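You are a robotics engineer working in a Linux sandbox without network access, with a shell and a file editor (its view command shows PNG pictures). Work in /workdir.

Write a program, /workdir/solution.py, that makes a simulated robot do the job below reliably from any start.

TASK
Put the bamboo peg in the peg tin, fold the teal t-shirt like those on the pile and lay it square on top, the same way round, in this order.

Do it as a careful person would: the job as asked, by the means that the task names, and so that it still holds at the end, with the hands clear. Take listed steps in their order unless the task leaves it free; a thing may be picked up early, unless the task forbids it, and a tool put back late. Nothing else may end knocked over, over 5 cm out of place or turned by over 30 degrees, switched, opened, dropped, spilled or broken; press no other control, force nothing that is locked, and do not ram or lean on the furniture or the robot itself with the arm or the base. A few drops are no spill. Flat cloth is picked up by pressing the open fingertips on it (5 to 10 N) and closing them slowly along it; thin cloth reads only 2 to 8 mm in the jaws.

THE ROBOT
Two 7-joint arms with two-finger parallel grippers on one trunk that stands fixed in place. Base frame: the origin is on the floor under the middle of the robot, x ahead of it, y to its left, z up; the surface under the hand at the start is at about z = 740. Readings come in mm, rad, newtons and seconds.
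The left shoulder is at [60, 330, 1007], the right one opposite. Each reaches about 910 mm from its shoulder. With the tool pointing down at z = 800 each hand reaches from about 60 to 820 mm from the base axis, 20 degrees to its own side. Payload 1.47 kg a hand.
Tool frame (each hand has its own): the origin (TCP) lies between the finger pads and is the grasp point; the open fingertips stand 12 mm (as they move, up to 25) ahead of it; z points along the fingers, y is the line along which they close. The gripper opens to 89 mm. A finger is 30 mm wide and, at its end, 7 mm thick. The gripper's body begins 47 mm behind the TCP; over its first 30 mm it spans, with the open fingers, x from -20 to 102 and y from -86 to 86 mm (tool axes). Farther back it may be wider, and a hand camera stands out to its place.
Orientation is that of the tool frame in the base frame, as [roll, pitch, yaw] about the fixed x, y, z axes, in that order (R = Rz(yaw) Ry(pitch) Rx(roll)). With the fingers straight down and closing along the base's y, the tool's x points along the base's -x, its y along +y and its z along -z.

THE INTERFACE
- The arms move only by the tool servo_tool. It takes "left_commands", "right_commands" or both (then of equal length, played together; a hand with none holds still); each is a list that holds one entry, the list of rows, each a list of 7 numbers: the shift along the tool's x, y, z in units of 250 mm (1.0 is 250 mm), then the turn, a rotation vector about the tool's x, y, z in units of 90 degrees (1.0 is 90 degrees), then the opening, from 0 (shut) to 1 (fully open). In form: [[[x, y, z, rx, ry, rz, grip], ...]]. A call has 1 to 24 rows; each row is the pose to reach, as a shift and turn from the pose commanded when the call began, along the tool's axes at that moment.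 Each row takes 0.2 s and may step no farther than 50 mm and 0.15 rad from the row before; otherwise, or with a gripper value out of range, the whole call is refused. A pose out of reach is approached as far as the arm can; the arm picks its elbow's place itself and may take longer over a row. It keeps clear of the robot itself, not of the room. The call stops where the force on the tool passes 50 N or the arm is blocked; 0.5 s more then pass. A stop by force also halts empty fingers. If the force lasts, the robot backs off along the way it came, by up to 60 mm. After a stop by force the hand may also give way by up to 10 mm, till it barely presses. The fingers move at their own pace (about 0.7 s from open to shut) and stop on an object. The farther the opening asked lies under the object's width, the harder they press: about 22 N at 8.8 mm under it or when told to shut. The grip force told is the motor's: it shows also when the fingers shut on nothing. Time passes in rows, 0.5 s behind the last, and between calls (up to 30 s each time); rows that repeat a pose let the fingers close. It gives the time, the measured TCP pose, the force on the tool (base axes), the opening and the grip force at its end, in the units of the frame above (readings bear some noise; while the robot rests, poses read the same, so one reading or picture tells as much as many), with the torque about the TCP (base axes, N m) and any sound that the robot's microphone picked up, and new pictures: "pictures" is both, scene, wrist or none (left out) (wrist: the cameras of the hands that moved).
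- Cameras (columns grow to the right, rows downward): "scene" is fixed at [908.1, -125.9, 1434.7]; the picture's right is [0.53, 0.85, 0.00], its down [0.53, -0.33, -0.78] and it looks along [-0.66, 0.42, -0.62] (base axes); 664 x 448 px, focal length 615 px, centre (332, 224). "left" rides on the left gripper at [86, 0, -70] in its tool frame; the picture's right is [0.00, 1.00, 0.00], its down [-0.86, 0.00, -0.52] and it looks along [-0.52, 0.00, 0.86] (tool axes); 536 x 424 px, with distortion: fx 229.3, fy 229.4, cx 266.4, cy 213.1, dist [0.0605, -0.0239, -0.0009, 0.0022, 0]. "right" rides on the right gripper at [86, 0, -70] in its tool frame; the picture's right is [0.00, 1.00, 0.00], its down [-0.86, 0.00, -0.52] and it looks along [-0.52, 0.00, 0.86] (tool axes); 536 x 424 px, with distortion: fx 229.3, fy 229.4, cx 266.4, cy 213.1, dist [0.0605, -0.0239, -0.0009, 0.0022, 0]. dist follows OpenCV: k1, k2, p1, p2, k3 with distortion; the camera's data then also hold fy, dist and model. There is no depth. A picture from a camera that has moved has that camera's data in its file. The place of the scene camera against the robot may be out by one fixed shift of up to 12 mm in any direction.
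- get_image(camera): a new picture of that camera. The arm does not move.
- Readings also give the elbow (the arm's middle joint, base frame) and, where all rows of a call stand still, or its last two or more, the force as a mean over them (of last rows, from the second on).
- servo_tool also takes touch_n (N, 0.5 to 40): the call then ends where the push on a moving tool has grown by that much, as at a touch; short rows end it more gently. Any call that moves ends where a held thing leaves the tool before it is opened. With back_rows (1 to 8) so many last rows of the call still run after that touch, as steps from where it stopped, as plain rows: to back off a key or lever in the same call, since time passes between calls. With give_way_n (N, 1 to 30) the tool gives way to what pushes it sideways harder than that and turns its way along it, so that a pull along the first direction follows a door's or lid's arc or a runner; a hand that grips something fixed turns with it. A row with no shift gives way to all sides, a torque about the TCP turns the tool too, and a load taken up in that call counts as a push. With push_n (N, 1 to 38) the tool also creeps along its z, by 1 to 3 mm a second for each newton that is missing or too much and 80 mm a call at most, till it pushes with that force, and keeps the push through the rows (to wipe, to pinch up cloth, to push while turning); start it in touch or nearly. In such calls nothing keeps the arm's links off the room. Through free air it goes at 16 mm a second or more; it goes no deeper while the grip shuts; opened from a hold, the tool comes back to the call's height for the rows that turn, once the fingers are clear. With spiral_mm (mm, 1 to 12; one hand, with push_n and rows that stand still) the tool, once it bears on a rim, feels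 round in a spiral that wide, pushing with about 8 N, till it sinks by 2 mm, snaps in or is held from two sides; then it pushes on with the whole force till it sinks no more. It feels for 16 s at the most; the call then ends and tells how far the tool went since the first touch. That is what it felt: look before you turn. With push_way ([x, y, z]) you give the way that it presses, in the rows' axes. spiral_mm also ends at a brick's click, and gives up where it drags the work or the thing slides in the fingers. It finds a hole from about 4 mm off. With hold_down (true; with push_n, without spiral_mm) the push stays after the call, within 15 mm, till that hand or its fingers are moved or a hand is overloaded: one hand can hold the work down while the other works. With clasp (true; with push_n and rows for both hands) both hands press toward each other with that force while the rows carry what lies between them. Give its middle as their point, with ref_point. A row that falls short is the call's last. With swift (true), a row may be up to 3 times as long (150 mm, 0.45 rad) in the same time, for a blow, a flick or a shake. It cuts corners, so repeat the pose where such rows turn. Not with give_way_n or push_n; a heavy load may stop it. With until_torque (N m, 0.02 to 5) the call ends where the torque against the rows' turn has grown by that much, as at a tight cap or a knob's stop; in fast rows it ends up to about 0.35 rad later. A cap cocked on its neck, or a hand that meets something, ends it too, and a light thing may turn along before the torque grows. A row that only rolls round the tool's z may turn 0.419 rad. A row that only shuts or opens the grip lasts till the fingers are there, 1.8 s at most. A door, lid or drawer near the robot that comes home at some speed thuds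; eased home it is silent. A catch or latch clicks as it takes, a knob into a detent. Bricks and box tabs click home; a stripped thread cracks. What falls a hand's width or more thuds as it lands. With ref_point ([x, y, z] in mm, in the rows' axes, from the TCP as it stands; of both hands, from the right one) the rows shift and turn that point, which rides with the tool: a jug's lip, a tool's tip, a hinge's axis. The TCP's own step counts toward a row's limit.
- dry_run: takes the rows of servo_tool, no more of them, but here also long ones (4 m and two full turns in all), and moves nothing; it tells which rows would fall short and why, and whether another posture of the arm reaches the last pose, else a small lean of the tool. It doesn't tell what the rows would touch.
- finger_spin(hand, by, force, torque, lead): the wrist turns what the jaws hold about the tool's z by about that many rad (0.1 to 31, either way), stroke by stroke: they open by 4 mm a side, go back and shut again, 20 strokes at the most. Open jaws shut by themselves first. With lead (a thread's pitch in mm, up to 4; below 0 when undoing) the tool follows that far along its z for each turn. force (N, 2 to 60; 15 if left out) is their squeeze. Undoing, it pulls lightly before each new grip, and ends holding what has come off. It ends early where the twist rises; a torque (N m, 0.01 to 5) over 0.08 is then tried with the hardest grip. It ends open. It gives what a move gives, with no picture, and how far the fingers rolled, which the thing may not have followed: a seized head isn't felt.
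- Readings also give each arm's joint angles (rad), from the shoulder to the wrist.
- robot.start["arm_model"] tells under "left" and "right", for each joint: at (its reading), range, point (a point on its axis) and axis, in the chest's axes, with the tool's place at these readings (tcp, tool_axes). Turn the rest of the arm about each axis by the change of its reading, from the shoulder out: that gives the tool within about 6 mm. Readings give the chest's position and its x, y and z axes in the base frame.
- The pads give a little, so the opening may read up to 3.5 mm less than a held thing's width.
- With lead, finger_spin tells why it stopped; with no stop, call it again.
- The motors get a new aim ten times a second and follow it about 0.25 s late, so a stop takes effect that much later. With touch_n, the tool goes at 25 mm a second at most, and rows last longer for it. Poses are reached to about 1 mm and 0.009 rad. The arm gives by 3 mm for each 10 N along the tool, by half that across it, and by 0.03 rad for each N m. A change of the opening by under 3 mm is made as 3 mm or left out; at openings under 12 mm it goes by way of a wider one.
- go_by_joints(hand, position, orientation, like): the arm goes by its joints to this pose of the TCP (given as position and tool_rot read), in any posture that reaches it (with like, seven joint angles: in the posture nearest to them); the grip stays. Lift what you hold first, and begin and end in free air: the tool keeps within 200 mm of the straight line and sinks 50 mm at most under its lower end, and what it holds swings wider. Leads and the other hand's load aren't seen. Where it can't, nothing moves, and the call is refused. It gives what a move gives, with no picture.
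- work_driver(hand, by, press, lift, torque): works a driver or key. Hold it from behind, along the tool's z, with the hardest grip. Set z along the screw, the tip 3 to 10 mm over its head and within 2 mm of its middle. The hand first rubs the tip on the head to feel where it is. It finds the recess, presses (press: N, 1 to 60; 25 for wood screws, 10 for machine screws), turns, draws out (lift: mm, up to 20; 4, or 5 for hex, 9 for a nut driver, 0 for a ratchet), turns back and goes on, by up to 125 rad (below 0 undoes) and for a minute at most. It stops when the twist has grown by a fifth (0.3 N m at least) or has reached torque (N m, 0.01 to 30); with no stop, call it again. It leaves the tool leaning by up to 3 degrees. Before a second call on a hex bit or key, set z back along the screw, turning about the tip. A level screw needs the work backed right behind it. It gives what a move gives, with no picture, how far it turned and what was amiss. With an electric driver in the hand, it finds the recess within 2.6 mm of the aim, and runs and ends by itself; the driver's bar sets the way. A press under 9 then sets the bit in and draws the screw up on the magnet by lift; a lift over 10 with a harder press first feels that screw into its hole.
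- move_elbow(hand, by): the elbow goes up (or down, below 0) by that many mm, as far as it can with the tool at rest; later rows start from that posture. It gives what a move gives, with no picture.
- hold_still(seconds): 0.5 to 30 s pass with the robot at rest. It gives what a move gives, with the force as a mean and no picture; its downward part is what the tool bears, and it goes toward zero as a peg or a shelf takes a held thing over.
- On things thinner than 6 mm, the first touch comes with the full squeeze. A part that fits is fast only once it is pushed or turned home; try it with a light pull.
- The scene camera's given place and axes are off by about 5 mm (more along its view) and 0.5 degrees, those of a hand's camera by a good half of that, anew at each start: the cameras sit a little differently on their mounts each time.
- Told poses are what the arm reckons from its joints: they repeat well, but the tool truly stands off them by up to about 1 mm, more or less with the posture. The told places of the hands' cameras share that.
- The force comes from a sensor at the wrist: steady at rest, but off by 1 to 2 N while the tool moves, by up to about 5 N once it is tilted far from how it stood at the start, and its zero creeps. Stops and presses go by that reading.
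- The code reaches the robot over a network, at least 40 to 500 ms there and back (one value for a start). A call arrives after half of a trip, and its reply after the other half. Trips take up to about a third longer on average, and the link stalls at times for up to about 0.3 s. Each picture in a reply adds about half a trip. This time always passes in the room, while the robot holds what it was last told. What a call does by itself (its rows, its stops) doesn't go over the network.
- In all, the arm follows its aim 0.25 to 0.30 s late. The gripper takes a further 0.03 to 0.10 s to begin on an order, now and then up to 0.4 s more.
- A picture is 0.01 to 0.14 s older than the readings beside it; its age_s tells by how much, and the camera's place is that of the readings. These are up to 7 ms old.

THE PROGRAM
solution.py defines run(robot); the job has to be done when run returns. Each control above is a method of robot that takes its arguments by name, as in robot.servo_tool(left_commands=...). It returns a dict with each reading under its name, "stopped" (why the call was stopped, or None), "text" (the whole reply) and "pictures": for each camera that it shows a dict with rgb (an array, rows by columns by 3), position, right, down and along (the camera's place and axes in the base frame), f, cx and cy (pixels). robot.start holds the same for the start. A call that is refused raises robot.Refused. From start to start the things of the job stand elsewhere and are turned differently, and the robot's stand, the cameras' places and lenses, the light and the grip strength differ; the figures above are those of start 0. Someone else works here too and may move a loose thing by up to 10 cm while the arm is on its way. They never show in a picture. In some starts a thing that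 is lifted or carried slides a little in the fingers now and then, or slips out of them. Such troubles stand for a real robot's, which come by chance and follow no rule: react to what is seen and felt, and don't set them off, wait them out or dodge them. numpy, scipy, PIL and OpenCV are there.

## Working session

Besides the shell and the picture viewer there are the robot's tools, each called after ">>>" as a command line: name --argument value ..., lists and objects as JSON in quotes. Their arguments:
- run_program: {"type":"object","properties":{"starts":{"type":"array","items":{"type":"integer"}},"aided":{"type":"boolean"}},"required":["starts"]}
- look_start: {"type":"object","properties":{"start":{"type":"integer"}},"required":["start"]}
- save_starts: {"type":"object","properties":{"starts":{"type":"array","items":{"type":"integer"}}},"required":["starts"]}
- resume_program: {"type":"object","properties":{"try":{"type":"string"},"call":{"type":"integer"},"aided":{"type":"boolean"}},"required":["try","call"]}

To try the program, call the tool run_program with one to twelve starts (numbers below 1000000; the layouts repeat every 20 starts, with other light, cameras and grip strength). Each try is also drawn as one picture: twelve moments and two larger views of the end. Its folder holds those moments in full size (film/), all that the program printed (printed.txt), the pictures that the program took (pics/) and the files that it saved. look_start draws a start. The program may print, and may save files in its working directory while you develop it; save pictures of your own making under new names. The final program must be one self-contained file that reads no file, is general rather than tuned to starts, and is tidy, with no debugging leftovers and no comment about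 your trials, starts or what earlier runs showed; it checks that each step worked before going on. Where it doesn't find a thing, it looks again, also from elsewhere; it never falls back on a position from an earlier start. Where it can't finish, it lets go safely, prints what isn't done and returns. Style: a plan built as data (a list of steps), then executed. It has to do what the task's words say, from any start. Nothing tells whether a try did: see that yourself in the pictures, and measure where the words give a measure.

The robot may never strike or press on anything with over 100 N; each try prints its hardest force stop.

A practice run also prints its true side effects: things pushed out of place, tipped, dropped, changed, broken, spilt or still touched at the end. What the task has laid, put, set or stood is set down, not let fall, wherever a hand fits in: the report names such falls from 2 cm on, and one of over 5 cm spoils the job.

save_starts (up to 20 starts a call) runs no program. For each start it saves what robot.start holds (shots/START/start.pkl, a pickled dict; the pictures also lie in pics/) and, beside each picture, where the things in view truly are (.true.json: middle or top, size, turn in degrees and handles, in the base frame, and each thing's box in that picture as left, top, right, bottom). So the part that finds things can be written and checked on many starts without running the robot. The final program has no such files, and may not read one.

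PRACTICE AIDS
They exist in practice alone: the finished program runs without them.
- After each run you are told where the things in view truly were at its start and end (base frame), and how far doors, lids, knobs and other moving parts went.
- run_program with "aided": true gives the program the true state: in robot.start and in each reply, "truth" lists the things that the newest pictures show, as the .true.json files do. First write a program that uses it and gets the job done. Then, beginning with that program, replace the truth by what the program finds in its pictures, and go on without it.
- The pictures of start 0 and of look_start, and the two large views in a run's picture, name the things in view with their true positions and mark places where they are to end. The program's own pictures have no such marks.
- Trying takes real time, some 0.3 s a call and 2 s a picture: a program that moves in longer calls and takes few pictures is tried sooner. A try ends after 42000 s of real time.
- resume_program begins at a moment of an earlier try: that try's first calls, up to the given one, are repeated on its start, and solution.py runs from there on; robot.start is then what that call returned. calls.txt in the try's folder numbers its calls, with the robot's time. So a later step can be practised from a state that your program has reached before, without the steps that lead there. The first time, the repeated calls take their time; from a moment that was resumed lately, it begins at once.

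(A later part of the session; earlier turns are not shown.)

```bash
cd /workdir; cat src/a_base.py
```

```text
"""Put the peg in its tin, then open out the teal t-shirt, fold it and lay it on the pile.

Lengths are in mm and angles in degrees. A spot is (x, y, angle) on the table; a point in a
spot's own axes is (s, t), with s along its angle and t to the left of that. The shirt's spot
lies at the top of its collar and points to the hem. A pose of a hand is (x, y, z, yaw,
lean x, lean y, opening): where the shut fingertips are, and how far they point off the vertical.
"""
import itertools
from collections import namedtuple

import cv2
import numpy as np
from scipy import ndimage, optimize
from scipy.spatial.transform import Rotation

TABLE = 740.0
PEG, TIN, PILE, BOARD = (80, 17, 16), (124, 89, 40), (224, 182, 20), (260, 210, 9)
PILE_TOP = TABLE + 51
PACKET_LENGTH, PACKET_WIDTH = 226.0, 186.0

SEAM, HEM, CUFF = 163.0, 428.0, np.array([110.0, 253.0])
HALF_SHIRT = np.array([(13, 0), (10, 30), (0, 52), (9, 64), (28, 110), (56, 165), CUFF,
                       (200, 207), (183, SEAM), (HEM, SEAM), (HEM, 0)])
SHIRT = np.vstack([HALF_SHIRT, HALF_SHIRT[-2:0:-1] * [1, -1]])
# The shirt laid down by a cuff and the opposite hem corner, from the middle of that diagonal.
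DIAGONAL = np.array([(-45, -280), (70, -280), (175, -230), (235, -135), (270, 85), (180, 115),
                     (150, 85), (-35, 250), (-50, 100)])

HANDS = ("left", "right")
SIDE = {"left": 1, "right": -1}
SHOULDER = {hand: np.array([60.0, 330.0 * SIDE[hand], 1007.0]) for hand in HANDS}
TIP, WRIST, FULL_OPENING = 24.5, 235.0, 89.0
FINGERS_DOWN = np.diag([-1.0, 1.0, -1.0])
CLEAR_ROWS = 238  # the fingers show below this row of a hand's picture

CELL, CORNER = 2.0, np.array([150.0, -700.0])
GRID = np.dstack(np.meshgrid(np.arange(CORNER[0], 900, CELL), np.arange(CORNER[1], 640, CELL),
                             indexing="ij"))


class Setback(Exception):
    """A step has not worked."""


class Missed(Setback):
    """A grip came up empty, with nothing else disturbed."""


# ---------------------------------------------------------------- plane geometry

def unit(degrees):
    return np.array([np.cos(np.radians(degrees)), np.sin(np.radians(degrees))])


def angle_of(v):
    return np.degrees(np.arctan2(v[1], v[0]))


def wrap(degrees, near=0.0, period=360.0):
    return near + (degrees - near + period / 2) % period - period / 2


def distance(a, b):
    return np.linalg.norm(np.subtract(a[:2], b[:2]))


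def place(spot, st):
    st = np.asarray(st, float)
    return spot[:2] + st[..., :1] * unit(spot[2]) + st[..., 1:] * unit(spot[2] + 90)


def local(spot, xy):
    d = np.asarray(xy) - spot[:2]
    return np.stack([d @ unit(spot[2]), d @ unit(spot[2] + 90)], -1)


def rectangle(spot, size, grow=0.0):
    return place(spot, np.array([(1, 1), (1, -1), (-1, -1), (-1, 1)]) * (np.array(size[:2]) / 2 + grow))


def gap(spot, size, xy):
    """How far the points lie outside a rectangle (below zero: inside it)."""
    out = np.abs(local(spot, xy)) - np.array(size[:2]) / 2
    return np.linalg.norm(np.maximum(out, 0), axis=-1) + np.minimum(out.max(-1), 0)


def dense(polygon, step):
    loop = np.vstack([polygon, polygon[:1]])
    length = np.r_[0, np.cumsum(np.linalg.norm(np.diff(loop, axis=0), axis=1))]
    at = np.arange(0, length[-1], step)
    return np.c_[np.interp(at, length, loop[:, 0]), np.interp(at, length, loop[:, 1])]


def beyond(crease, xy):
    """How far the points lie past a crease (direction of its normal, offset along that)."""
    return xy @ unit(crease[0]) - crease[1]


def folded(crease, xy):
    return xy - 2 * np.maximum(beyond(crease, xy), 0)[..., None] * unit(crease[0])


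def farthest(points, direction):
    """Middle of the points that lie farthest in a direction."""
    reach = points @ direction
    return points[reach > reach.max() - 4].mean(0)


def simplex_search(cost, start, steps, **options):
    options["initial_simplex"] = np.vstack([start, start + np.diag(steps)])
    found = optimize.minimize(cost, start, method="Nelder-Mead", options=dict(xatol=0.3, **options))
    return found.fun, found.x


# ---------------------------------------------------------------- cameras and top views

def project(picture, points):
    d = np.asarray(points, float) - picture["position"]
    depth = d @ picture["along"]
    x, y = (d @ picture[axis] / np.maximum(depth, 1) for axis in ("right", "down"))
    k1, k2, p1, p2, k3 = picture["dist"]
    r2 = x * x + y * y
    scale = 1 + r2 * (k1 + r2 * (k2 + r2 * k3))
    u = picture["f"] * (x * scale + 2 * p1 * x * y + p2 * (r2 + 2 * x * x)) + picture["cx"]
    v = picture["fy"] * (y * scale + p1 * (r2 + 2 * y * y) + 2 * p2 * x * y) + picture["cy"]
    ahead = (depth > 1) & (r2 < 3)
    return np.where(ahead, u, -1e4), np.where(ahead, v, -1e4)


def rays(picture, pixels):
    lens = np.array([[picture["f"], 0, picture["cx"]], [0, picture["fy"], picture["cy"]], [0, 0, 1]])
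    flat = cv2.undistortPoints(np.asarray(pixels, float).reshape(-1, 1, 2), lens,
                               np.asarray(picture["dist"], float))[:, 0]
    d = flat[:, :1] * picture["right"] + flat[:, 1:] * picture["down"] + picture["along"]
    return d / np.linalg.norm(d, axis=1, keepdims=True)


def crossing(origins, directions):
    """The largest miss of some rays from the point nearest to them all, and that point."""
    across = [np.eye(3) - np.outer(d, d) for d in directions]
    point = np.linalg.lstsq(sum(across), sum(a @ o for a, o in zip(across, origins)), rcond=None)[0]
    return max(np.linalg.norm(a @ (point - o)) for a, o in zip(across, origins)), point


def from_above(picture, image, z):
    """An image of that picture laid on the grid at height z, and the cells that it shows."""
    u, v = project(picture, np.dstack([GRID, np.full(GRID.shape[:2], z)]))
    shown = (u > 1) & (u < image.shape[1] - 2) & (v > 1) & (v < CLEAR_ROWS)
    return cv2.remap(image, u.astype("f4"), v.astype("f4"), cv2.INTER_LINEAR), shown


def mosaic(pictures, z):
    rgb, least = np.zeros(GRID.shape[:2] + (3,), np.float32), np.full(GRID.shape[:2], np.inf)
    for picture in pictures:
        top, shown = from_above(picture, picture["rgb"], z)
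        slant = np.linalg.norm(GRID - picture["position"][:2], axis=-1)
        better = shown & (slant < least)
        rgb[better], least[better] = top[better], slant[better]
    return rgb, np.isfinite(least)


def colour_gains(picture):
    """Gains that give the table's wood one standard colour, whatever the camera's cast."""
    top, shown = from_above(picture, picture["rgb"], TABLE)
    colours = top[shown & (GRID[..., 0] > 250)].astype(float)
    return np.array([165, 117, 75]) / np.median(colours[colours[:, 0] > 1.1 * colours[:, 1]], axis=0)


def channels(rgb, blur):
    return np.moveaxis(cv2.GaussianBlur(rgb.astype(np.float32), (0, 0), blur), -1, 0)


def cells_in(polygon):
    corners = np.round((polygon - CORNER)[:, ::-1] / CELL * 8).astype(np.int32)
    return cv2.fillPoly(np.zeros(GRID.shape[:2], np.uint8), [corners], 1, shift=3) > 0


def blobs(mask, least_area):
    labels, _ = ndimage.label(mask)
    areas = np.bincount(labels.ravel()) * CELL ** 2
    return [labels == i for i in np.nonzero(areas > least_area)[0] if i]


def borders(mask):
    found = cv2.findContours(mask.astype(np.uint8), cv2.RETR_EXTERNAL, cv2.CHAIN_APPROX_NONE)[0]
    return [ndimage.gaussian_filter1d(b[:, 0].astype(float), 1.1, axis=0, mode="wrap") for b in found]


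def outline(mask):
    return max(borders(mask), key=len)[:, ::-1] * CELL + CORNER


# ---------------------------------------------------------------- finding things

def tealness(rgb):
    r, g, b = channels(rgb, 0.8)
    return (np.minimum(g, 1.2 * b) - r) / (r + g + b + 60)


def teal_mask(rgb):
    teal = tealness(rgb)
    labels, _ = ndimage.label(teal > 0.02)
    cores = np.unique(labels[ndimage.binary_erosion(teal > 0.10)])
    return np.isin(labels, cores[cores > 0]) & ndimage.binary_dilation(teal > 0.05, iterations=2)


def pale_mask(rgb, teal):
    r, _, b = np.moveaxis(rgb.astype(np.float32), -1, 0)
    return (b > 0.72 * r) & (r > 1.6 * np.median(r[teal])) & ~teal


def cloth_mask(rgb):
    """Teal cloth together with the print on it."""
    teal = teal_mask(rgb)
    if not teal.any():
        return teal
    printed = pale_mask(rgb, teal) & ndimage.binary_closing(teal, iterations=10)
    return ndimage.binary_opening(ndimage.binary_fill_holes(teal | printed))


def print_on(rgb, cloth):
    """The points of the white print that show on this cloth in a top view."""
    return GRID[pale_mask(rgb, teal_mask(rgb)) & ndimage.binary_erosion(cloth, iterations=3)]


def yellow_mask(rgb):
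    r, g, b = channels(rgb, 1.0) + 5
    tone = np.log(g / b) - 0.8 * np.log(r / g)
    wood = np.median(tone[(r > 1.1 * g) & (g > 35)])
    return ndimage.binary_opening((tone > wood + 0.3) & (r > 0.95 * g) & (g > 25))


def bounding_box(mask):
    middle, size, turn = cv2.minAreaRect(GRID[mask].astype(np.float32))
    return np.array([*middle, turn + 90 * (size[1] > size[0])])


def nearest_view(pictures, spot):
    return min(pictures, key=lambda p: distance(p["position"] + 300 * p["along"], spot))


def fit_box(picture, mask, spot, size, base=TABLE):
    """The share of a blob that an upright box misses where it covers it best, and that spot."""
    def filled(points, shift=0):
        blank = np.zeros((CLEAR_ROWS, mask.shape[1]), np.uint8)
        return cv2.fillConvexPoly(blank, cv2.convexHull(points), 1, shift=shift) > 0

    def shadow(at):
        u, v = project(picture, [(*xy, z) for xy in rectangle(at, size) for z in (base, base + size[2])])
        return filled(np.round(np.c_[u, v] * 8).astype(np.int32), 3)

    labels, _ = ndimage.label(mask[:CLEAR_ROWS])
    under = labels[shadow(spot) & (labels > 0)]
    if not len(under):
        return 1.0, spot
    blob = filled(cv2.findNonZero((labels == np.bincount(under).argmax()).astype(np.uint8)))
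    for step in (10, 3):
        miss, spot = simplex_search(lambda at: (shadow(at) ^ blob).sum() / blob.sum(), spot, [step] * 3, fatol=1e-3)
    return miss, spot


def best_fit(fits):
    miss, spot = min(fits, key=lambda fit: fit[0], default=(1.0, None))
    return np.array([*spot[:2], wrap(spot[2])]) if miss < 0.22 else None


def find_tin(pictures):
    fits = []
    for blob in blobs(yellow_mask(mosaic(pictures, TABLE + 25)[0]), 3000):
        spot = bounding_box(blob)
        picture = nearest_view(pictures, spot)
        fits += [fit_box(picture, yellow_mask(picture["rgb"]), spot + [0, 0, turn], TIN) for turn in (0, 90)]
    return best_fit(fits)


def find_pile(pictures):
    """The spot of the pile's top shirt, pointing from its print to its collar."""
    rgb, fits = mosaic(pictures, PILE_TOP - 3)[0], []
    for blob in blobs(cloth_mask(rgb), 25000):
        spot, white = bounding_box(blob), print_on(rgb, blob)
        if len(white) * CELL ** 2 > 1000:
            spot[2] = max(spot[2] + 90 * np.arange(4), key=lambda a: unit(a) @ (spot[:2] - white.mean(0)))
            picture = nearest_view(pictures, spot)
            fits.append(fit_box(picture, cloth_mask(picture["rgb"]), spot, PILE, PILE_TOP - 25))
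    return best_fit(fits)


def find_peg(pictures, z=TABLE + 12):
    """The spot of the bar of the peg's size that is darkest against all around it."""
    rgb, shown = mosaic(pictures, z)
    hidden = ~shown | (tealness(rgb) > 0.04) | (GRID[..., 0] < 195)
    light = np.where(hidden, 0, np.log(rgb[..., 0] + 12)).astype(np.float32)
    window = np.moveaxis(np.mgrid[-28:29, -28:29] * CELL, 0, -1)

    def mean(image, turn, middle, half_size):
        patch = (abs(local(np.array([0, 0, turn]), window) - middle) < half_size).all(-1).astype(np.float32)
        return cv2.filter2D(image, -1, patch / patch.sum())

    found = []
    for turn in range(0, 180, 10):
        bar = np.max([mean(light, turn, (s, 0), (7, 6)) for s in (-30, -15, 15, 30)], axis=0)
        around = np.min([mean(light, turn, (s, t), (18, 3)) for s in (-20, 20) for t in (-18, 18)]
                        + [mean(light, turn, (s, 0), (3, 7)) for s in (-49, 49)], axis=0)
        contrast = np.where(mean(hidden.astype(np.float32), turn, (0, 0), (40, 8)) > 0.01, 0, around - bar)
        cell = np.unravel_index(contrast.argmax(), contrast.shape)
        found.append((contrast[cell], (around[cell] + bar[cell]) / 2, np.array([*GRID[cell], turn])))
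    contrast, threshold, spot = max(found, key=lambda f: f[0])
    if contrast < 0.15:
        return None
    points = GRID[cells_in(rectangle(spot, PEG, 7)) & (light < threshold)]
    axis = np.linalg.eigh(np.cov(points.T))[1][:, 1]
    along = (points - points.mean(0)) @ axis
    return np.array([*(points.mean(0) + axis * (along.min() + along.max()) / 2), angle_of(axis)])


def find_shirt(pictures, pile, z=TABLE + 5):
    """Footprint of the loose shirt: the cells that every picture of them takes for cloth."""
    cloth, shown_once = ~cells_in(rectangle(pile, PILE, 14)), False
    for picture in pictures:
        top, shown = from_above(picture, cloth_mask(picture["rgb"][:CLEAR_ROWS + 4]).astype(np.float32), z)
        cloth, shown_once = cloth & ((top > 0.5) | ~shown), shown_once | shown
    return max(blobs(ndimage.binary_opening(cloth & shown_once, iterations=2), 4000), key=np.sum, default=None)


def loose_ends(mask):
    """Tips of a footprint, each with the way into the cloth; the most prominent comes first."""
    edge, span = dense(outline(mask), 3.0), 12
    inward = ndimage.uniform_filter1d(edge, 2 * span + 1, axis=0, mode="wrap") - edge
    sharpness = np.linalg.norm(inward, axis=1)
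    inward /= sharpness[:, None] + 1e-6
    convex = ndimage.map_coordinates(mask, ((edge + 8 * inward - CORNER) / CELL).T, order=0)
    peaks = sharpness == ndimage.maximum_filter1d(sharpness, span + 1, mode="wrap")
    offset = edge - GRID[mask].mean(0)
    merit = np.linalg.norm(offset, axis=1) + 4 * sharpness - 0.2 * offset[:, 1]
    return [(edge[i], inward[i]) for i in np.argsort(-merit) if convex[i] and peaks[i] and sharpness[i] > 5]


def hanging_tips(picture, top):
    """Rays to the downward tips of the cloth that hangs from a point, the lowest first."""
    r, g, b = channels(picture["rgb"][:CLEAR_ROWS + 12], 0.8)
    cloth = ndimage.binary_opening((g > r + 1) & (g > 0.92 * b) & (r < 140))
    normal, tips = np.r_[top[:2] - picture["position"][:2], 0], []
    for border in borders(cloth):
        d = rays(picture, border)
        points = picture["position"] + d * (normal @ normal / (d @ normal))[:, None]
        z = points[:, 2]
        lowest = (z == ndimage.minimum_filter1d(z, 31, mode="wrap")) & (border[:, 1] < CLEAR_ROWS + 6)
        if len(border) > 40:
            tips += [(z[i], d[i]) for i in np.nonzero(lowest)[0]
                     if z[i] > top[2] - 560 and distance(points[i], top) < 190]
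    return [d for _, d in sorted(tips, key=lambda tip: tip[0])[:5]]


def find_hanging_corner(pictures, top):
    """The lowest tip that all pictures agree on; of two about as low, the one nearer the robot."""
    origins = [picture["position"] for picture in pictures]
    matches = [crossing(origins, match) for match in itertools.product(*(hanging_tips(p, top) for p in pictures))]
    found = [(miss, tip) for miss, tip in matches if miss < 12 and distance(tip, top) < 170]
    return min(found, key=lambda f: f[1][2] + 0.3 * f[1][0] + 2 * f[0], default=(0, None))[1]


def fit_shirt(mask):
    """Fit the flat shirt, folded along one line, to a footprint: share missed, spot and crease."""
    edge, pattern = outline(mask), dense(SHIRT, 6.0)
    middle = edge.mean(0)
    edge = edge - middle

    def drawn(polygons, cell, origin=-400.0):
        image = np.zeros((int(800 / cell),) * 2, np.uint8)
        for polygon in polygons:
            cv2.fillPoly(image, [np.round((polygon - origin) / cell * 16).astype(np.int32)], 1, shift=4)
        return image

    seen = {cell: drawn([edge], cell) for cell in (4.0, 2.0)}

    def miss(x, cell=4.0):
        points = place(x[:3], pattern)
        past, normal = beyond(x[3:], points)[:, None], unit(x[3])
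        halves = [points - np.maximum(past, 0) * normal, points - (past + np.maximum(past, 0)) * normal]
        return cv2.countNonZero(drawn(halves, cell) ^ seen[cell]) / cv2.countNonZero(seen[cell])

    def seeds(start, end):
        """Best rough fits with the crease along one side of the footprint's hull."""
        turn = angle_of(end - start) + 90
        turn += 180 * (start @ unit(turn) < 0)
        crease = np.array([turn, start @ unit(turn) + 4])
        opened = drawn([edge, edge - 2 * beyond(crease, edge)[:, None] * unit(turn)], 8.0)
        opened, found = np.pad(opened.astype(np.float32), 25), []
        for heading in range(0, 360, 8):
            shape = place(np.array([0, 0, heading]), SHIRT)
            low, (width, height) = shape.min(0), (np.ptp(shape, axis=0) / 8 + 2).astype(int)
            stencil = drawn([shape], 8.0, low)[:height, :width].astype(np.float32)
            cover = cv2.matchTemplate(opened, stencil, cv2.TM_CCORR)
            peaks = np.argwhere((cover == ndimage.maximum_filter(cover, 3)) & (cover >= 0.97 * cover.max()))
            found += [np.r_[8 * peak[::-1] - 600 - low, heading, crease] for peak in peaks[::1 + len(peaks) // 8]]
        return sorted(found, key=miss)[:5]

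    def polished(starts, cell, step):
        steps = step * np.array([1, 1, 0.4, 0.3, 0.6])
        fits = [simplex_search(lambda x: miss(x, cell), x, steps, maxfev=200, fatol=1e-4) for x in starts]
        return sorted(fits, key=lambda fit: fit[0])

    hull = cv2.approxPolyDP(cv2.convexHull(edge.astype(np.float32)), 7, True)[:, 0].astype(float)
    sides = sorted(zip(hull, np.roll(hull, -1, 0)), key=lambda side: -distance(*side))[:3]
    rough = polished(sorted((x for side in sides for x in seeds(*side)), key=miss)[:10], 4.0, 12)
    share, x = polished([x for _, x in rough[:2]], 2.0, 5)[0]
    return share, x[:3] + [*middle, 0], x[3:] + [0, middle @ unit(x[3])]


def side_edges(st, rows):
    """The right and left edges of a footprint, given in a spot's axes, at these values of s."""
    bands = [st[abs(st[:, 0] - s) < 5, 1] for s in rows]
    if not all(map(len, bands)):
        raise Setback("the shirt is not as long as it should be")
    return np.array([(band.min(), band.max()) for band in bands]).T


def aligned(spot, points, rows, t):
    """The spot moved onto the straight line through (rows, t), at the near end of the points."""
    slope, offset = np.polyfit(rows, t, 1)
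    line = np.r_[place(spot, (0, offset)), spot[2] + np.degrees(np.arctan(slope))]
    return np.r_[place(line, (local(line, points)[:, 0].min(), 0)), line[2]]


# ---------------------------------------------------------------- moving the arms

def pose(xy, z, yaw, lean=(0, 0), opening=0.0):
    return np.array([*xy[:2], z, yaw, *lean, opening], float)


def changed(q, shift=(0, 0), rise=0.0, z=None, yaw=None, lean=None, opening=None):
    return pose(q[:2] + shift, (q[2] if z is None else z) + rise, q[3] if yaw is None else yaw,
                q[4:6] if lean is None else lean, q[6] if opening is None else opening)


def leaning(lean):
    return Rotation.from_rotvec([lean[1], -lean[0], 0], degrees=True).as_matrix()


def tool_frame(q):
    axes = leaning(q[4:6]) @ Rotation.from_euler("z", q[3], degrees=True).as_matrix() @ FINGERS_DOWN
    return q[:3] - TIP * axes[:, 2], axes


def bearing(hand, xy):
    return angle_of(np.asarray(xy[:2]) - SHOULDER[hand][:2])


def easy_yaw(hand, xy, yaw, period=180.0):
    """Of the yaws that come to the same, the one that turns the last joint least."""
    return wrap(yaw, bearing(hand, xy) - 180, period)


def within_reach(hand, q):
    """The pose, leant as far as it takes to keep the wrist at a workable distance from the shoulder."""
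    outward = unit(bearing(hand, q))
    for _ in range(60):
        reach = np.linalg.norm(q[:3] - WRIST * tool_frame(q)[1][:, 2] - SHOULDER[hand])
        if 280 <= reach <= 678:
            break
        q = changed(q, lean=q[4:6] + outward * np.sign(reach - 500))
    return q


def tip_shortfall(opening):
    """How much less far the fingertips reach at this opening than when they are shut."""
    return TIP - np.interp(opening * FULL_OPENING, [0, 22, 44, 67, 89], [24.5, 25.3, 23.7, 19.5, 12.2])


class Arms:
    """Both arms, moved along lists of poses, and their cameras."""

    def __init__(self, robot):
        self.robot, self.gains = robot, {}
        self.pose = {hand: pose((0, 0), 0, -180, opening=1.0) for hand in HANDS}
        self.read(robot.start)

    def read(self, reply):
        self.reply = reply
        for hand, last in self.pose.items():
            tcp, axes = self.tool(hand)
            fingers = axes[:, 2]
            lean = unit(angle_of(fingers)) * np.degrees(np.arccos(np.clip(-fingers[2], -1, 1)))
            yaw = wrap(angle_of((leaning(lean).T @ axes @ FINGERS_DOWN)[:, 0]), last[3])
            tips = tcp + TIP * fingers
            self.pose[hand] = pose(tips, tips[2], yaw, lean, last[6])

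    def tool(self, hand):
        return (np.array(self.reply[hand + "_position"], float),
                Rotation.from_euler("xyz", self.reply[hand + "_tool_rot"]).as_matrix())

    def width(self, hand):
        return self.reply[hand + "_grip_width"]

    def holds(self, hand):
        return self.pose[hand][6] == 0 and self.width(hand) > 0.8

    def picture(self, hand):
        picture = self.robot.get_image(camera=hand)["pictures"][hand]
        if hand not in self.gains:
            self.gains[hand] = colour_gains(picture)
        return {**picture, "rgb": (picture["rgb"] * self.gains[hand]).clip(0, 255).astype(np.uint8)}

    def rows_to(self, goals, step):
        """Steps from where the hands are through the goals, each short enough for one row."""
        def short(a, b):
            (p, axes), (p2, axes2) = tool_frame(a), tool_frame(b)
            return (np.linalg.norm(p2 - p) <= step and abs(b - a)[3:6].max() < 12
                    and np.trace(axes.T @ axes2) > 1 + 2 * unit(8)[0])

        rows, at = [], self.pose
        for goal in goals:
            for count in itertools.count(1):
                lines = {hand: np.linspace(at[hand], goal[hand], count + 1) for hand in goal}
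                if all(short(a, b) for line in lines.values() for a, b in zip(line, line[1:])):
                    break
            rows += [{hand: changed(lines[hand][i + 1], opening=goal[hand][6]) for hand in goal} for i in range(count)]
            at = goal
        return rows

    def play(self, rows, options):
        for hand in rows[0]:
            tcp, axes = self.tool(hand)
            commands = []
            for row in rows:
                p, turned = tool_frame(row[hand])
                turn = Rotation.from_matrix(axes.T @ turned).as_rotvec(degrees=True)
                commands.append(np.r_[axes.T @ (p - tcp) / 250, turn / 90, row[hand][6]].tolist())
            options = {**options, hand + "_commands": [commands]}
        reply = self.robot.servo_tool(**options)
        self.pose.update(rows[-1])
        self.read(reply)

    def move(self, ways, step=48.0, **options):
        """Take the hands together through their lists of poses; False if a touch has ended that."""
        ways = {hand: [within_reach(hand, q) for q in way] for hand, way in ways.items()}
        goals = [{hand: way[min(i, len(way) - 1)] for hand, way in ways.items()}
                 for i in range(max(map(len, ways.values())))]
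        for _ in range(8):
            rows = self.rows_to(goals, step)
            self.play(rows[:24], options)
            goals = rows[24:]
            if self.reply["stopped"] and "touch_n" not in options:
                raise Setback(self.reply["stopped"])
            if self.reply["stopped"] or not goals:
                return not self.reply["stopped"]
        raise Setback("an arm cannot get there")

    def by_joints(self, hand, q):
        """Go to a pose in free air so as to arrive with the elbow up."""
        tcp, axes = tool_frame(q)
        towards = bearing(hand, q)
        like = np.radians([-SIDE[hand] * towards, 5, 0, 100, 0, 75, SIDE[hand] * (q[3] + 180 - towards)])
        reply = self.robot.go_by_joints(hand=hand, position=tcp.tolist(), like=like.tolist(),
                                        orientation=Rotation.from_matrix(axes).as_euler("xyz").tolist())
        self.pose[hand] = changed(q, opening=self.pose[hand][6])
        self.read(reply)

    def look(self, places, z=1190.0):
        """Pictures of the table from hands that are held over these places."""
        goals = {hand: within_reach(hand, pose(xy, z, -180, opening=float(not self.holds(hand))))
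                 for hand, xy in places.items()}
        try:
            self.move({hand: [changed(self.pose[hand], z=max(self.pose[hand][2], 860)), q] for hand, q in goals.items()})
        except Setback:
            pass
        for hand, q in goals.items():
            if np.linalg.norm((self.pose[hand] - q)[:4]) > 20 or abs(self.reply[hand + "_joint angles"][2]) > 0.8:
                self.by_joints(hand, q)
        return [self.picture(hand) for hand in places]

    def pinch(self, grips):
        """Press the open fingertips on cloth and close them along it.

        For each hand: its open pose at the table, and the way to the finger that is to stay put.
        """
        self.move({hand: [changed(self.pose[hand], z=max(self.pose[hand][2], 860), opening=q[6]), changed(q, z=860)]
                   for hand, (q, _) in grips.items()})
        ways = {}
        for hand, (q, anchor) in grips.items():
            travel = np.asarray(anchor, float) * q[6] * 42
            ways[hand] = [changed(q, rise=rise) for rise in (70, 45, 20, 8)] + [changed(q, rise=-tip_shortfall(q[6]))] * 2
            ways[hand] += [changed(q, travel * (1 - left), -tip_shortfall(q[6] * left), opening=q[6] * max(left - 0.25, 0))
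                           for left in (1, 0.75, 0.5, 0.25, 0, 0)]
        self.move(ways)
        if not all(map(self.holds, grips)):
            raise Missed("the fingers have shut on nothing")

    def carry(self, ways, step=48.0):
        """Move hands that hold something, and make sure that they still do."""
        self.move(ways, step)
        if not all(map(self.holds, ways)):
            raise Setback("it has slipped from the fingers")

    def release(self, sweeps, opening=0.4):
        """Open the fingers while they sweep aside, which lays the held edge flat, and rise."""
        self.move({hand: [changed(self.pose[hand], np.multiply(sweep, share), rise, opening=opening)
                          for share, rise in ((0.15, 0), (0.3, 0), (0.6, 1), (0.9, 8), (1, 40), (1, 80))]
                   for hand, sweep in sweeps.items()})
```

```bash
cd /workdir; cat src/b_steps.py; cat src/z_dev.py; cat src/v009.py
```

```text
# ---------------------------------------------------------------- the job

LOOKOUTS = [{"left": (470, 330), "right": (470, -230)}, {"left": (540, 150), "right": (520, -420)},
            {"left": (400, 480), "right": (420, 0)}]
HANGING_FROM = np.array([430.0, -10.0, 1470.0])
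NIP = 0.45  # opening with which flat cloth is pinched
TAB = 19.0  # how far from the middle of that opening the cloth leaves the shut fingers
SHOULDER_GRIP = np.array([78.0, 174.0])
HEM_DROP = 756.0
STRETCH = False
FIRST_FOLD = 92.0
HEM_EXIT = 138.0
PACKET_NIP, PACKET_BITE, PACKET_HANDS = 0.6, 38.0, {"right": 0}


class Job:
    """The arms, and what is known so far of the things on the table."""

    def __init__(self, robot):
        self.arms = Arms(robot)
        self.tin = self.pile = self.shirt = self.footprint = None
        self.grips, self.span, self.peg_taken = {}, 0.0, False

    def search(self, name, find):
        """Look from one place after another till a thing is found."""
        for places in LOOKOUTS:
            found = find(self.arms.look(places, 1170))
            if found is not None:
                return found
        raise Setback(f"the {name} is not in sight")

    def see_shirt(self, middle, z=TABLE + 5):
        """Take the footprint of the shirt that lies about here; gives its points and those of its print."""
        x = min(middle[0] + 60, 525)
        pictures = self.arms.look({"left": (x, max(middle[1] + 150, 150)), "right": (x, min(middle[1] - 150, -100))})
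        self.footprint = find_shirt(pictures, self.pile, z)
        if self.footprint is None:
            raise Setback("the shirt is not where it was laid")
        return GRID[self.footprint], print_on(mosaic(pictures, z)[0], self.footprint)

    def free_spot(self, shape, wanted, spots):
        """The spot nearest to the wanted one at which a shape keeps clear of the tin and the pile."""
        edge = dense(shape, 12.0)

        def cost(spot):
            points = place(spot, edge)
            crowding = (2 * max(35 - gap(self.tin, TIN, points).min(), 0) ** 2
                        + max(25 - gap(self.pile, BOARD, points).min(), 0) ** 2)
            return crowding + abs(spot - wanted) @ [2, 0.5, 8]

        return min((np.array(spot, float) for spot in itertools.product(*spots)), key=cost)

    def let_go(self):
        """Lower whatever is held to the table, open the fingers and lift the hands clear."""
        arms = self.arms
        for hand in HANDS:
            q = arms.pose[hand]
            if q[6] < 1:
                low = changed(q, z=min(q[2], TABLE + 30), lean=(0, 0)) if arms.holds(hand) else q
                try:
                    arms.move({hand: [low, changed(low, opening=0.5), changed(low, z=max(low[2], 880), opening=0.5)]})
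                except (Setback, arms.robot.Refused):
                    arms.move({hand: [changed(arms.pose[hand], opening=0.5)]})


def find_things(job):
    for hand, xy in LOOKOUTS[0].items():
        job.arms.by_joints(hand, pose(xy, 1170, -180))
    job.tin, job.pile = job.search("tin", find_tin), job.search("pile", find_pile)


def take_peg(job):
    arms, peg = job.arms, job.search("peg", find_peg)
    for _ in range(4):
        arms.move({"left": [pose(peg, TABLE + 130, easy_yaw("left", peg, peg[2]), opening=0.6)]})
        expected, peg = peg, find_peg([arms.picture("left")])
        if peg is None:
            raise Setback("the peg is no longer there")
        if distance(peg, expected) < 15:
            break
    q = pose(peg, TABLE + 3, wrap(peg[2], arms.pose["left"][3], 180), opening=0.6)
    arms.move({"left": [changed(q, rise=47), q]})
    arms.move({"left": [changed(q, opening=0)] * 2})
    if not 8 < arms.width("left") < 26:
        raise Setback("the peg is not between the fingers")
    job.peg_taken = True
    arms.carry({"left": [changed(q, rise=50, opening=0)]})


def lower_peg_into_tin(job):
    arms = job.arms
    for _ in range(4):
        expected = job.tin
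        arms.carry({"left": [pose(expected, TABLE + 53, easy_yaw("left", expected, expected[2]))]})
        job.tin = find_tin([arms.picture("left")])
        if job.tin is None:
            job.tin = job.search("tin", find_tin)
        elif distance(job.tin, expected) < 20:
            break
    q = pose(job.tin, TABLE + 53, wrap(job.tin[2], arms.pose["left"][3], 180))
    arms.carry({"left": [q, changed(q, z=TABLE + 19)]})
    arms.move({"left": [changed(q, z=TABLE + 4)]}, step=4, touch_n=4)
    q = changed(arms.pose["left"], opening=0.34)
    arms.move({"left": [q, q, changed(q, z=TABLE + 60)]})


def peg_is_in_tin(job):
    arms = job.arms
    q = pose(job.tin, TABLE + 160, easy_yaw("left", job.tin, job.tin[2]), opening=1.0)
    arms.move({"left": [changed(arms.pose["left"], z=q[2]), q]})
    peg = find_peg([arms.picture("left")], TABLE + 16)
    return peg is not None and gap(job.tin, TIN, peg[:2]) < -10


def put_peg_in_tin(job):
    if job.peg_taken and peg_is_in_tin(job):
        return
    take_peg(job)
    lower_peg_into_tin(job)
    if not peg_is_in_tin(job):
        raise Setback("the peg does not show in the tin")


def watching_pose(x, y, z):
    """The left hand, level and pointing at the hanging shirt, with its camera underneath."""
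    return pose((x, y), z, -90, (0, -86), 0.8)


def lift_by_loose_end(job):
    arms, top = job.arms, HANGING_FROM
    ends = loose_ends(job.search("shirt", lambda pictures: find_shirt(pictures, job.pile)))
    if not ends:
        raise Setback("the shirt shows no end to take")
    tip, inward = ends[0]
    yaw = easy_yaw("right", tip, angle_of(inward), 360)
    arms.move({"left": [pose((430, 330), 1100, -135, opening=1.0), watching_pose(350, 270, 1000)],
               "right": [pose(tip, 950, yaw, opening=1.0)]})
    close_up = find_shirt([arms.picture("right")], job.pile)
    nearby = [end for end, _ in loose_ends(close_up) if distance(end, tip) < 25] if close_up is not None else []
    if not nearby:
        raise Setback("the shirt has been moved")
    xy = min(nearby, key=lambda end: distance(end, tip)) + 19 * inward
    arms.pinch({"right": (pose(xy, TABLE, yaw, opening=0.55), (0, 0))})
    turn = -90 - yaw
    arms.carry({"right": [pose(xy, 980, yaw), pose(top, 1200, yaw + 0.4 * turn, (0, 15)),
                          pose(top, 1380, yaw + 0.95 * turn, (0, 50))] + [pose(top, top[2], -90, (0, 80))] * 7})


def catch_hanging_corner(job):
    arms, top = job.arms, HANGING_FROM
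    for back in (0, 30, 60):
        pictures = []
        for x in (340, 490, 415):
            arms.move({"left": [watching_pose(x, 240 + back, 922)]})
            pictures.append(arms.picture("left"))
        corner = find_hanging_corner(pictures, top)
        if corner is None:
            continue
        held = corner + 12 * (top - corner) / np.linalg.norm(top - corner)
        q = pose(held - [0, 15, 0], held[2] - 4, -90, (0, -75), 0.8)
        below = [changed(q, (0, 100), -45), changed(q, rise=-50), changed(q, rise=-25), q]
        arms.move({"left": below + [changed(q, rise=0.3 * i, opening=0.8 * (i < 2)) for i in range(1, 6)]})
        if arms.holds("left"):
            job.span = np.linalg.norm(top - held)
            return
        arms.move({"left": [q, q] + below[::-1]})
    raise Setback("the hanging corner could not be caught")


def spread_along_diagonal(job):
    arms = job.arms
    spot = job.free_spot(DIAGONAL, (390, 30, 0), (range(270, 411, 20), range(-60, 260, 10), range(-20, 21, 5)))
    start = dict(arms.pose)
    middle = (start["left"][:3] + start["right"][:3]) / 2
    ways = {hand: [] for hand in HANDS}
    for hand, slant in (("left", -12), ("right", 40)):
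        side = SIDE[hand]
        for share in (0.25, 0.5, 0.75, 1):
            up, across = unit(90 * share)
            p = middle + (np.r_[place(spot, (130, 0)), 1150] - middle) * share - [0, 0, 50 * up * across]
            p += side * (job.span - 25) / 2 * np.r_[across * unit(spot[2] + 90), -up]
            ways[hand].append(pose(p, p[2], -90 + spot[2] * share, (0, start[hand][5] * (1 - share) + slant * share)))
        for s, z, slant in ((295, 1070, 28), (290, 980, 20), (155, 838, 10), (0, HEM_DROP if side > 0 else 762, 5)):
            lean = unit(spot[2] + 90) * slant * (-0.4 if side > 0 else 1)
            ways[hand].append(pose(place(spot, (s, side * (job.span / 2 - 3))), z, -90 + spot[2], lean))
    arms.carry(ways)
    arms.release({hand: unit(spot[2] + 90) * 14 * SIDE[hand] for hand in HANDS}, NIP)
    job.shirt = spot


def find_side_seam(job):
    """Check that the shirt lies open but for one corner, and choose grips at both ends of its free side."""
    points, _ = job.see_shirt(place(job.shirt, (115, 0)))
    miss, spot, crease = fit_shirt(job.footprint)

    def on_table(st, side):
        return folded(crease, place(spot, np.multiply(st, [1, side])))

    side = min((1, -1), key=lambda k: beyond(crease, on_table(CUFF, k)))
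    shoulder = on_table(SHOULDER_GRIP, side)
    along, outward = ((on_table(SHOULDER_GRIP + step, side) - shoulder) for step in np.eye(2))
    if miss > 0.22 or wrap(angle_of(outward) - angle_of(along)) > 0:
        raise Setback("the shirt has not come open")
    cuff = on_table(CUFF, side)
    seen = min((end for end, _ in loose_ends(job.footprint)), key=lambda end: distance(end, cuff))
    if distance(seen, cuff) < 30:
        shoulder += (seen - cuff) / 2
    corner = farthest(points, (along + outward) / 2 ** 0.5)
    job.grips = {"left": corner - 15 * along - 4 * outward, "right": shoulder}
    job.shirt = np.r_[place(spot, (0, 0)), wrap(angle_of(along), 140)]


def flap_way(spot, side, s, t, crease, start, yaw, slants):
    """The arc on which a hand takes the cloth at (s, t) over a crease that runs along the shirt."""
    radius, outward = t - crease - 6, side * unit(spot[2] + 90)
    way = []
    for turn in np.linspace(start, 180, 11):
        out, up = unit(turn)
        way.append(pose(place(spot, (s, side * (crease + 6 + radius * out))), TABLE + 5 + 0.85 * radius * up + turn / 22,
                        yaw, -outward * out * slants[int(out < 0)]))
    return way


def turn_over_and_fold_left(job):
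    """Hang the shirt by its side, trail it face down over the table and fold that side back."""
    arms, axis = job.arms, job.shirt[2]
    shape = np.c_[SHIRT[:, 0], np.minimum(SHIRT[:, 1], FIRST_FOLD + 20)]
    spot = job.free_spot(shape, (245, 0, 8), (range(215, 266, 10), range(-60, 260, 8), range(-8, 13, 4)))
    inward, yaw = unit(axis + 90), spot[2] - 180
    yaws = {hand: min(axis - 180, bearing(hand, xy) - 20) for hand, xy in job.grips.items()}
    arms.pinch({hand: (pose(xy, TABLE - 0.5, yaws[hand], opening=NIP), inward * (hand == "left"))
                for hand, xy in job.grips.items()})
    hem, shoulder = arms.pose["left"][:2], arms.pose["right"][:2]
    length = np.sqrt(distance(hem, shoulder) ** 2 - (SHOULDER_GRIP[1] - HEM_EXIT) ** 2) - 3
    t_held = {"left": HEM_EXIT, "right": SHOULDER_GRIP[1] - TAB}

    def in_air(xy, z, heading, share):
        return {hand: pose(xy + SIDE[hand] * unit(heading) * length / 2, z + t_held[hand],
                           yaws[hand] * (1 - share) + yaw * share) for hand in HANDS}

    def follow(stations, step=48.0):
        arms.carry({hand: [station[hand] for station in stations] for hand in HANDS}, step)

    middle, centre, high = (hem + shoulder) / 2, place(spot, (245, -40)), PILE_TOP + CUFF[1] + 10
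    goal, turn = place(spot, (245, -283)), spot[2] + 20 - axis
    follow([in_air(middle + 40 * inward, TABLE, axis, 0), in_air(0.6 * middle + 0.4 * centre, high - 130, axis + 0.2 * turn, 0.2),
            in_air(centre, high, axis + 0.5 * turn, 0.5), in_air(centre, high, axis + 0.85 * turn, 0.85)])
    if STRETCH:
        q, apart = arms.pose["left"], unit(axis + 0.85 * turn)
        arms.move({"left": [changed(q, 36 * apart)]}, step=3, touch_n=3.5)
        length += (arms.pose["left"] - q)[:2] @ apart - 5
    follow([in_air(goal, high, axis + turn, 1)] * 3)

    stations, across = [], unit(spot[2] + 90)
    for touching, slope, slack in ((-CUFF[1], 90, (-33, 47)), (-SEAM, 90, (42, 27)), (-60, 68, (25, 25)),
                                   (30, 48, (8, 8)), (72, 38, (0, 0))):
        out, up = unit(slope)
        t = {hand: touching - behind + (t_held[hand] - touching) * out for hand, behind in zip(HANDS, slack)}
        half = np.sqrt(length ** 2 - (1 - out) * (t["left"] - t["right"]) ** 2) / 2
        s = {hand: SHOULDER_GRIP[0] + length / 2 + SIDE[hand] * half for hand in HANDS}
        stations.append({hand: pose(place(spot, (s[hand], t[hand])), TABLE + 4 + (t_held[hand] - touching) * up,
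                                    yaw, across * (90 - slope) * slant)
                         for hand, slant in zip(HANDS, (-0.15, 0.25))})
    follow(stations, 40)
    arms.carry({hand: flap_way(spot, 1, s[hand], t_held[hand], FIRST_FOLD, 50, yaw, (slant, 28))
                for hand, slant in zip(HANDS, (10, -18))})
    arms.release({hand: -28 * across for hand in HANDS})
    job.shirt = spot


def find_right_side(job):
    """Check the first fold, and choose the second crease and grips on the hem and the cuff."""
    points, white = job.see_shirt(place(job.shirt, (215, -20)))
    st = local(job.shirt, points)
    rows = np.linspace(st[:, 0].min() + 70, st[:, 0].max() - 40, 20)
    right, left = side_edges(st, rows)
    first = np.mean((left - right)[10:]) - SEAM
    width = np.clip(2 * first, PACKET_WIDTH - 10, PACKET_WIDTH + 10)
    job.shirt = aligned(job.shirt, points, rows, left - width / 2)
    job.crease = width / 2 + 5
    st = local(job.shirt, points)
    job.grips = {"left": farthest(st, unit(-45)) + [-16, 4], "right": farthest(st[st[:, 0] < 230], unit(-85)) + [4, 7]}
    if len(white) > 100 or not 50 < first < 125 or st[:, 0].max() < 380:
        raise Setback("the shirt does not lie flat on its face")


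def fold_right(job):
    arms, spot = job.arms, job.shirt
    yaw, inward = spot[2] - 180, unit(spot[2] + 90)
    arms.pinch({hand: (pose(place(spot, st), TABLE - 0.5, yaw, opening=NIP), inward) for hand, st in job.grips.items()})
    arms.carry({hand: flap_way(spot, -1, s, -t - TAB, job.crease, 24, yaw, (10, 28 if hand == "left" else 8))
                for hand, (s, t) in job.grips.items()})
    arms.release({hand: 28 * inward for hand in HANDS})


def find_hem(job):
    """Check that the shirt is now a straight strip, and find the middle of its hem."""
    points, _ = job.see_shirt(place(job.shirt, (215, 0)), TABLE + 8)
    st = local(job.shirt, points)
    rows = np.linspace(st[:, 0].min() + 45, st[:, 0].max() - 20, 24)
    right, left = side_edges(st, rows)
    job.shirt = aligned(job.shirt, points, rows[:14], (left + right)[:14] / 2)
    st = local(job.shirt, points)
    end = np.percentile(st[:, 0], 99.3)
    job.hem = np.array([end, side_edges(st, [end - 35, end - 20]).mean()])
    if not PACKET_WIDTH - 50 < np.min(left - right) or np.max(left - right) > PACKET_WIDTH + 60:
        raise Setback("the sides are not folded in evenly")


def fold_in_half(job):
    arms, spot, (end, middle) = job.arms, job.shirt, job.hem
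    along, across = unit(spot[2]), unit(spot[2] + 90)
    yaws = {hand: spot[2] - 180 + 80 * SIDE[hand] for hand in HANDS}
    arms.pinch({hand: (pose(place(spot, (end - 8, middle + 58 * SIDE[hand])), TABLE + 2, yaws[hand],
                            -10 * SIDE[hand] * across, 0.5), -along) for hand in HANDS})
    start, stop = end - 29, 2 * (PACKET_LENGTH + 8) - end + 29
    ways = {hand: [] for hand in HANDS}
    for hand, turn in itertools.product(HANDS, np.linspace(15, 180, 12)):
        share = (1 - unit(turn)[0]) / 2
        xy = place(spot, (start + (stop - start) * share, middle * (1 - share) + 58 * SIDE[hand]))
        z = TABLE + 4 + 24 * share + 0.42 * (start - stop) * unit(turn)[1]
        ways[hand].append(pose(xy, z, yaws[hand], 6 * share * along - 10 * SIDE[hand] * across))
    arms.carry(ways)
    arms.release({hand: -28 * along for hand in HANDS})


def find_packet(job):
    """Check the size of the packet, find the middle of its fold and see once more where the pile is."""
    points, _ = job.see_shirt(place(job.shirt, (150, 0)), TABLE + 12)
    st = local(job.shirt, points)
    near, far = st[:, 0].min(), np.percentile(st[:, 0], 99)
    job.fold, job.length = np.array([far, side_edges(st, [far - 50, far - 35, far - 20]).mean()]), far - near
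    if abs(job.length - PACKET_LENGTH) > 50:
        raise Setback("the packet is not of the pile's size")
    pile = find_pile(job.arms.look({"right": job.pile[:2] + [20, 0]}, 1080))
    job.pile = job.search("pile", find_pile) if pile is None else pile


def lay_on_pile(job):
    """Lift the packet by its fold and trail it onto the pile, collar first, which turns it face up."""
    arms, spot, pile = job.arms, job.shirt, job.pile
    along, opened = unit(spot[2]), PACKET_NIP * FULL_OPENING
    turn = {hand: -180 + 80 * np.sign(t) if t else -270 for hand, t in PACKET_HANDS.items()}

    def slant(at, t):
        return -10 * np.sign(t) * unit(at[2] + 90)

    arms.pinch({hand: (pose(place(spot, job.fold + [opened / 2 - PACKET_BITE, t]), TABLE + 5, spot[2] + turn[hand],
                            slant(spot, t) - 8 * along, PACKET_NIP), -along) for hand, t in PACKET_HANDS.items()})
    hanging = job.length - PACKET_BITE + 5
    high = PILE_TOP + hanging + 20
    far = job.length / 2
    lift = ((0.85, TABLE + 0.5 * hanging), (0.5, TABLE + 0.87 * hanging), (0.2, TABLE + hanging), (0.2, high))
    arms.carry({hand: [pose(place(spot, (job.fold[0] - PACKET_BITE - hanging * (1 - share), job.fold[1] + t)), z,
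                            spot[2] + turn[hand], slant(spot, t)) for share, z in lift]
                for hand, t in PACKET_HANDS.items()}, 35)
    arms.carry({hand: [pose(place(pile, (far + 50, t)), high, pile[2] + turn[hand], slant(pile, t))] * 4
                for hand, t in PACKET_HANDS.items()}, 35)
    ways = {hand: [] for hand in PACKET_HANDS}
    for laid, slope, slack in ((0.05, 90, 35), (0.27, 80, 28), (0.52, 65, 14), (0.77, 45, 4), (1, 0, 0)):
        out, up = unit(slope) * hanging * (1 - laid)
        for hand, t in PACKET_HANDS.items():
            ways[hand].append(pose(place(pile, (far + slack - hanging * laid - out, t)), PILE_TOP + up + 14 * laid,
                                   pile[2] + turn[hand], slant(pile, t) + 20 * laid * unit(pile[2])))
    arms.carry(ways, 35)
    arms.release({hand: -40 * unit(pile[2]) for hand in PACKET_HANDS}, 0.5)


def check_pile(job):
    job.arms.look({"left": (470, 200), "right": job.pile[:2] + [20, 0]}, 1080)


Step = namedtuple("Step", "name action back_to")
OPEN_OUT = lift_by_loose_end
PLAN = [
    Step("find the tin and the pile", find_things, find_things),
    Step("put the peg in the tin", put_peg_in_tin, put_peg_in_tin),
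    Step("lift the shirt by a loose end", lift_by_loose_end, OPEN_OUT),
    Step("catch the opposite corner", catch_hanging_corner, OPEN_OUT),
    Step("spread the shirt", spread_along_diagonal, OPEN_OUT),
    Step("find its side seam", find_side_seam, OPEN_OUT),
    Step("turn it over and fold one side in", turn_over_and_fold_left, OPEN_OUT),
    Step("find its other side", find_right_side, OPEN_OUT),
    Step("fold the other side in", fold_right, OPEN_OUT),
    Step("find its hem", find_hem, OPEN_OUT),
    Step("fold it in half", fold_in_half, OPEN_OUT),
    Step("find the packet", find_packet, OPEN_OUT),
    Step("lay it on the pile", lay_on_pile, OPEN_OUT),
    Step("check the pile", check_pile, OPEN_OUT),
]
MOST_SETBACKS = 8


def run(robot):
    job, actions, index, setbacks = Job(robot), [step.action for step in PLAN], 0, 0
    while index < len(PLAN):
        step = PLAN[index]
        try:
            step.action(job)
            index += 1
        except (Setback, robot.Refused) as trouble:
            print(f"Could not {step.name}: {trouble}")
            job.let_go()
            setbacks += 1
            if setbacks > MOST_SETBACKS:
                print("Not done: " + "; ".join(step.name for step in PLAN[index:]))
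                return
            measured_before = isinstance(trouble, Missed) and step.action is not OPEN_OUT
            index = index - 1 if measured_before else actions.index(step.back_to)


# ======== development hooks
import os, sys, time, pickle, traceback
_F=open('log.txt','w'); _T0=time.time(); _N=[0,0]; _J=[None]; _TRUE={}
np.set_printoptions(precision=1,suppress=True,linewidth=200)
def log(*a): print(*a,file=_F,flush=True)
START=int(os.getcwd().split('start')[-1].split('_')[0]); FAKE=os.getcwd().startswith('/tmp')
def _step():
    f=sys._getframe(1); names=[]
    while f: names.append(f.f_code.co_name); f=f.f_back
    acts=[s.action.__name__ for s in PLAN]
    return next((n for n in names if n in acts or n=='let_go'),'x'),next((n for n in names if n in('pinch','release','look','carry')),'move')
def _keep(o,tag):
    pickle.dump(o,open(f'obs_{_N[1]:03d}_{tag}.pkl','wb')); _N[1]+=1
    for t in o.get('truth') or []:
        _TRUE[t['name']]=t
        if 'own_corners' in t: log('      obs',_N[1]-1,tag,np.array(t['own_corners']+[t['neck']]).astype(int).tolist(),t['lies_open'],t['top_z'])
class Spy:
    def __init__(s,r): s.r=r; s.start=r.start; s.Refused=r.Refused; s.last=r.start
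    def say(s,o,what):
        _N[0]+=1; s.last=o; step,kind=_step()
        log(f"{_N[0]} [{step}.{what or kind}] t={o['time']:.0f} wall={time.time()-_T0:.0f}",*[f"{h[0]}:{np.round(o[h+'_position']).astype(int).tolist()} F{o[h+'_force']} w{o[h+'_grip_width']} j{np.array(o[h+'_joint angles'])[[2,3,6]]}" for h in HANDS],'STOP '+o['stopped'][:90] if o['stopped'] else '')
        for l in o['text'].split('\n'):
            if 'reach' in l or 'sound' in l or 'heard' in l: log('    !!',l[:200])
        return o
    def servo_tool(s,**k):
        step,kind=_step(); cloth=step not in('put_peg_in_tin','find_things','lift_by_loose_end')
        n=max(len(v[0]) for a,v in k.items() if a.endswith('commands'))
        if FILM and cloth and (kind=='carry' or (kind=='pinch' and k.get('right_commands',[[[1]]])[0][-1][-1]==0)): k['pictures']='both'
        o=s.say(s.r.servo_tool(**k),'')
        if 'pictures' in k: _keep(o,step+'.'+kind)
        return o
    def go_by_joints(s,**k): return s.say(s.r.go_by_joints(**k),'joints')
    def get_image(s,camera):
        o=s.r.get_image(camera=camera); _N[0]+=1; _keep({**s.last,**o},_step()[0]+'.'+camera); return o
def _spy(name):
    f=globals()[name]
    def g(*a,**k):
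        r=f(*a,**k); log('     ',name,r); return r
    globals()[name]=g
for _n in('find_tin','find_pile','find_peg','fit_shirt','find_hanging_corner'): _spy(_n)
_se=side_edges
def side_edges(st,rows):
    r=_se(st,rows)
    if len(rows)>5: log('      edges s',st[:,0].min().round(),st[:,0].max().round(),'right',r[0][::3].astype(int),'left',r[1][::3].astype(int))
    return r
_fs=Job.free_spot
def _free(s,shape,*a):
    r=_fs(s,shape,*a); p=place(r,dense(shape,12.)); log('      spot',r,'tin',gap(s.tin,TIN,p).min().round(),'board',gap(s.pile,BOARD,p).min().round()); return r
Job.free_spot=_free
_run=run; FILM=True
def print(*a,**k):
    import builtins
    if 'file' not in k: log('PRINT',*a)
    builtins.print(*a,**k)
_lg=Job.let_go
def _let(s):
    if sys.exc_info()[0] is Setback and _N[0]>GIVE_UP_AFTER: globals()['MOST_SETBACKS']=0
    _lg(s)
Job.let_go=_let; GIVE_UP_AFTER=0
def extra(job): pass
def run(robot):
    spy=Spy(robot); init=Job.__init__
    def keep(s,r): init(s,r); _J[0]=s
    Job.__init__=keep
    try: _run(spy); extra(_J[0])
    except Exception: log(traceback.format_exc())
GIVE_UP_AFTER=32
A,B_,C=np.array([78.,174.]),np.array([72.,163.]),np.array([90.,186.]); ONE={'right':0}; TWO={'left':55,'right':-55}
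VAR={ # shoulder grip, hem drop, stretch, nip, bite, hands
300:(A,756,0,.6,38,TWO),316:(A,800,1,.6,38,TWO),320:(B_,800,0,.6,38,ONE),305:(A,800,1,.6,38,ONE),309:(C,756,1,.75,50,ONE),301:(A,800,0,.5,30,ONE),
304:(A,800,0,.6,38,ONE),319:(B_,756,1,.75,50,ONE),313:(C,800,0,.6,38,ONE),310:(A,756,1,.9,62,ONE),315:(B_,800,1,.5,30,ONE),317:(A,800,0,.75,50,ONE)}
SHOULDER_GRIP,HEM_DROP,STRETCH,PACKET_NIP,PACKET_BITE,PACKET_HANDS=VAR.get(START,VAR[305]); log(VAR.get(START))
def extra(job):
    p=job.pile; a=job.arms
    a.move({'left':[pose(place(p,(0,340)),930,-90,(0,-60),1)]}); a.picture('left')
```

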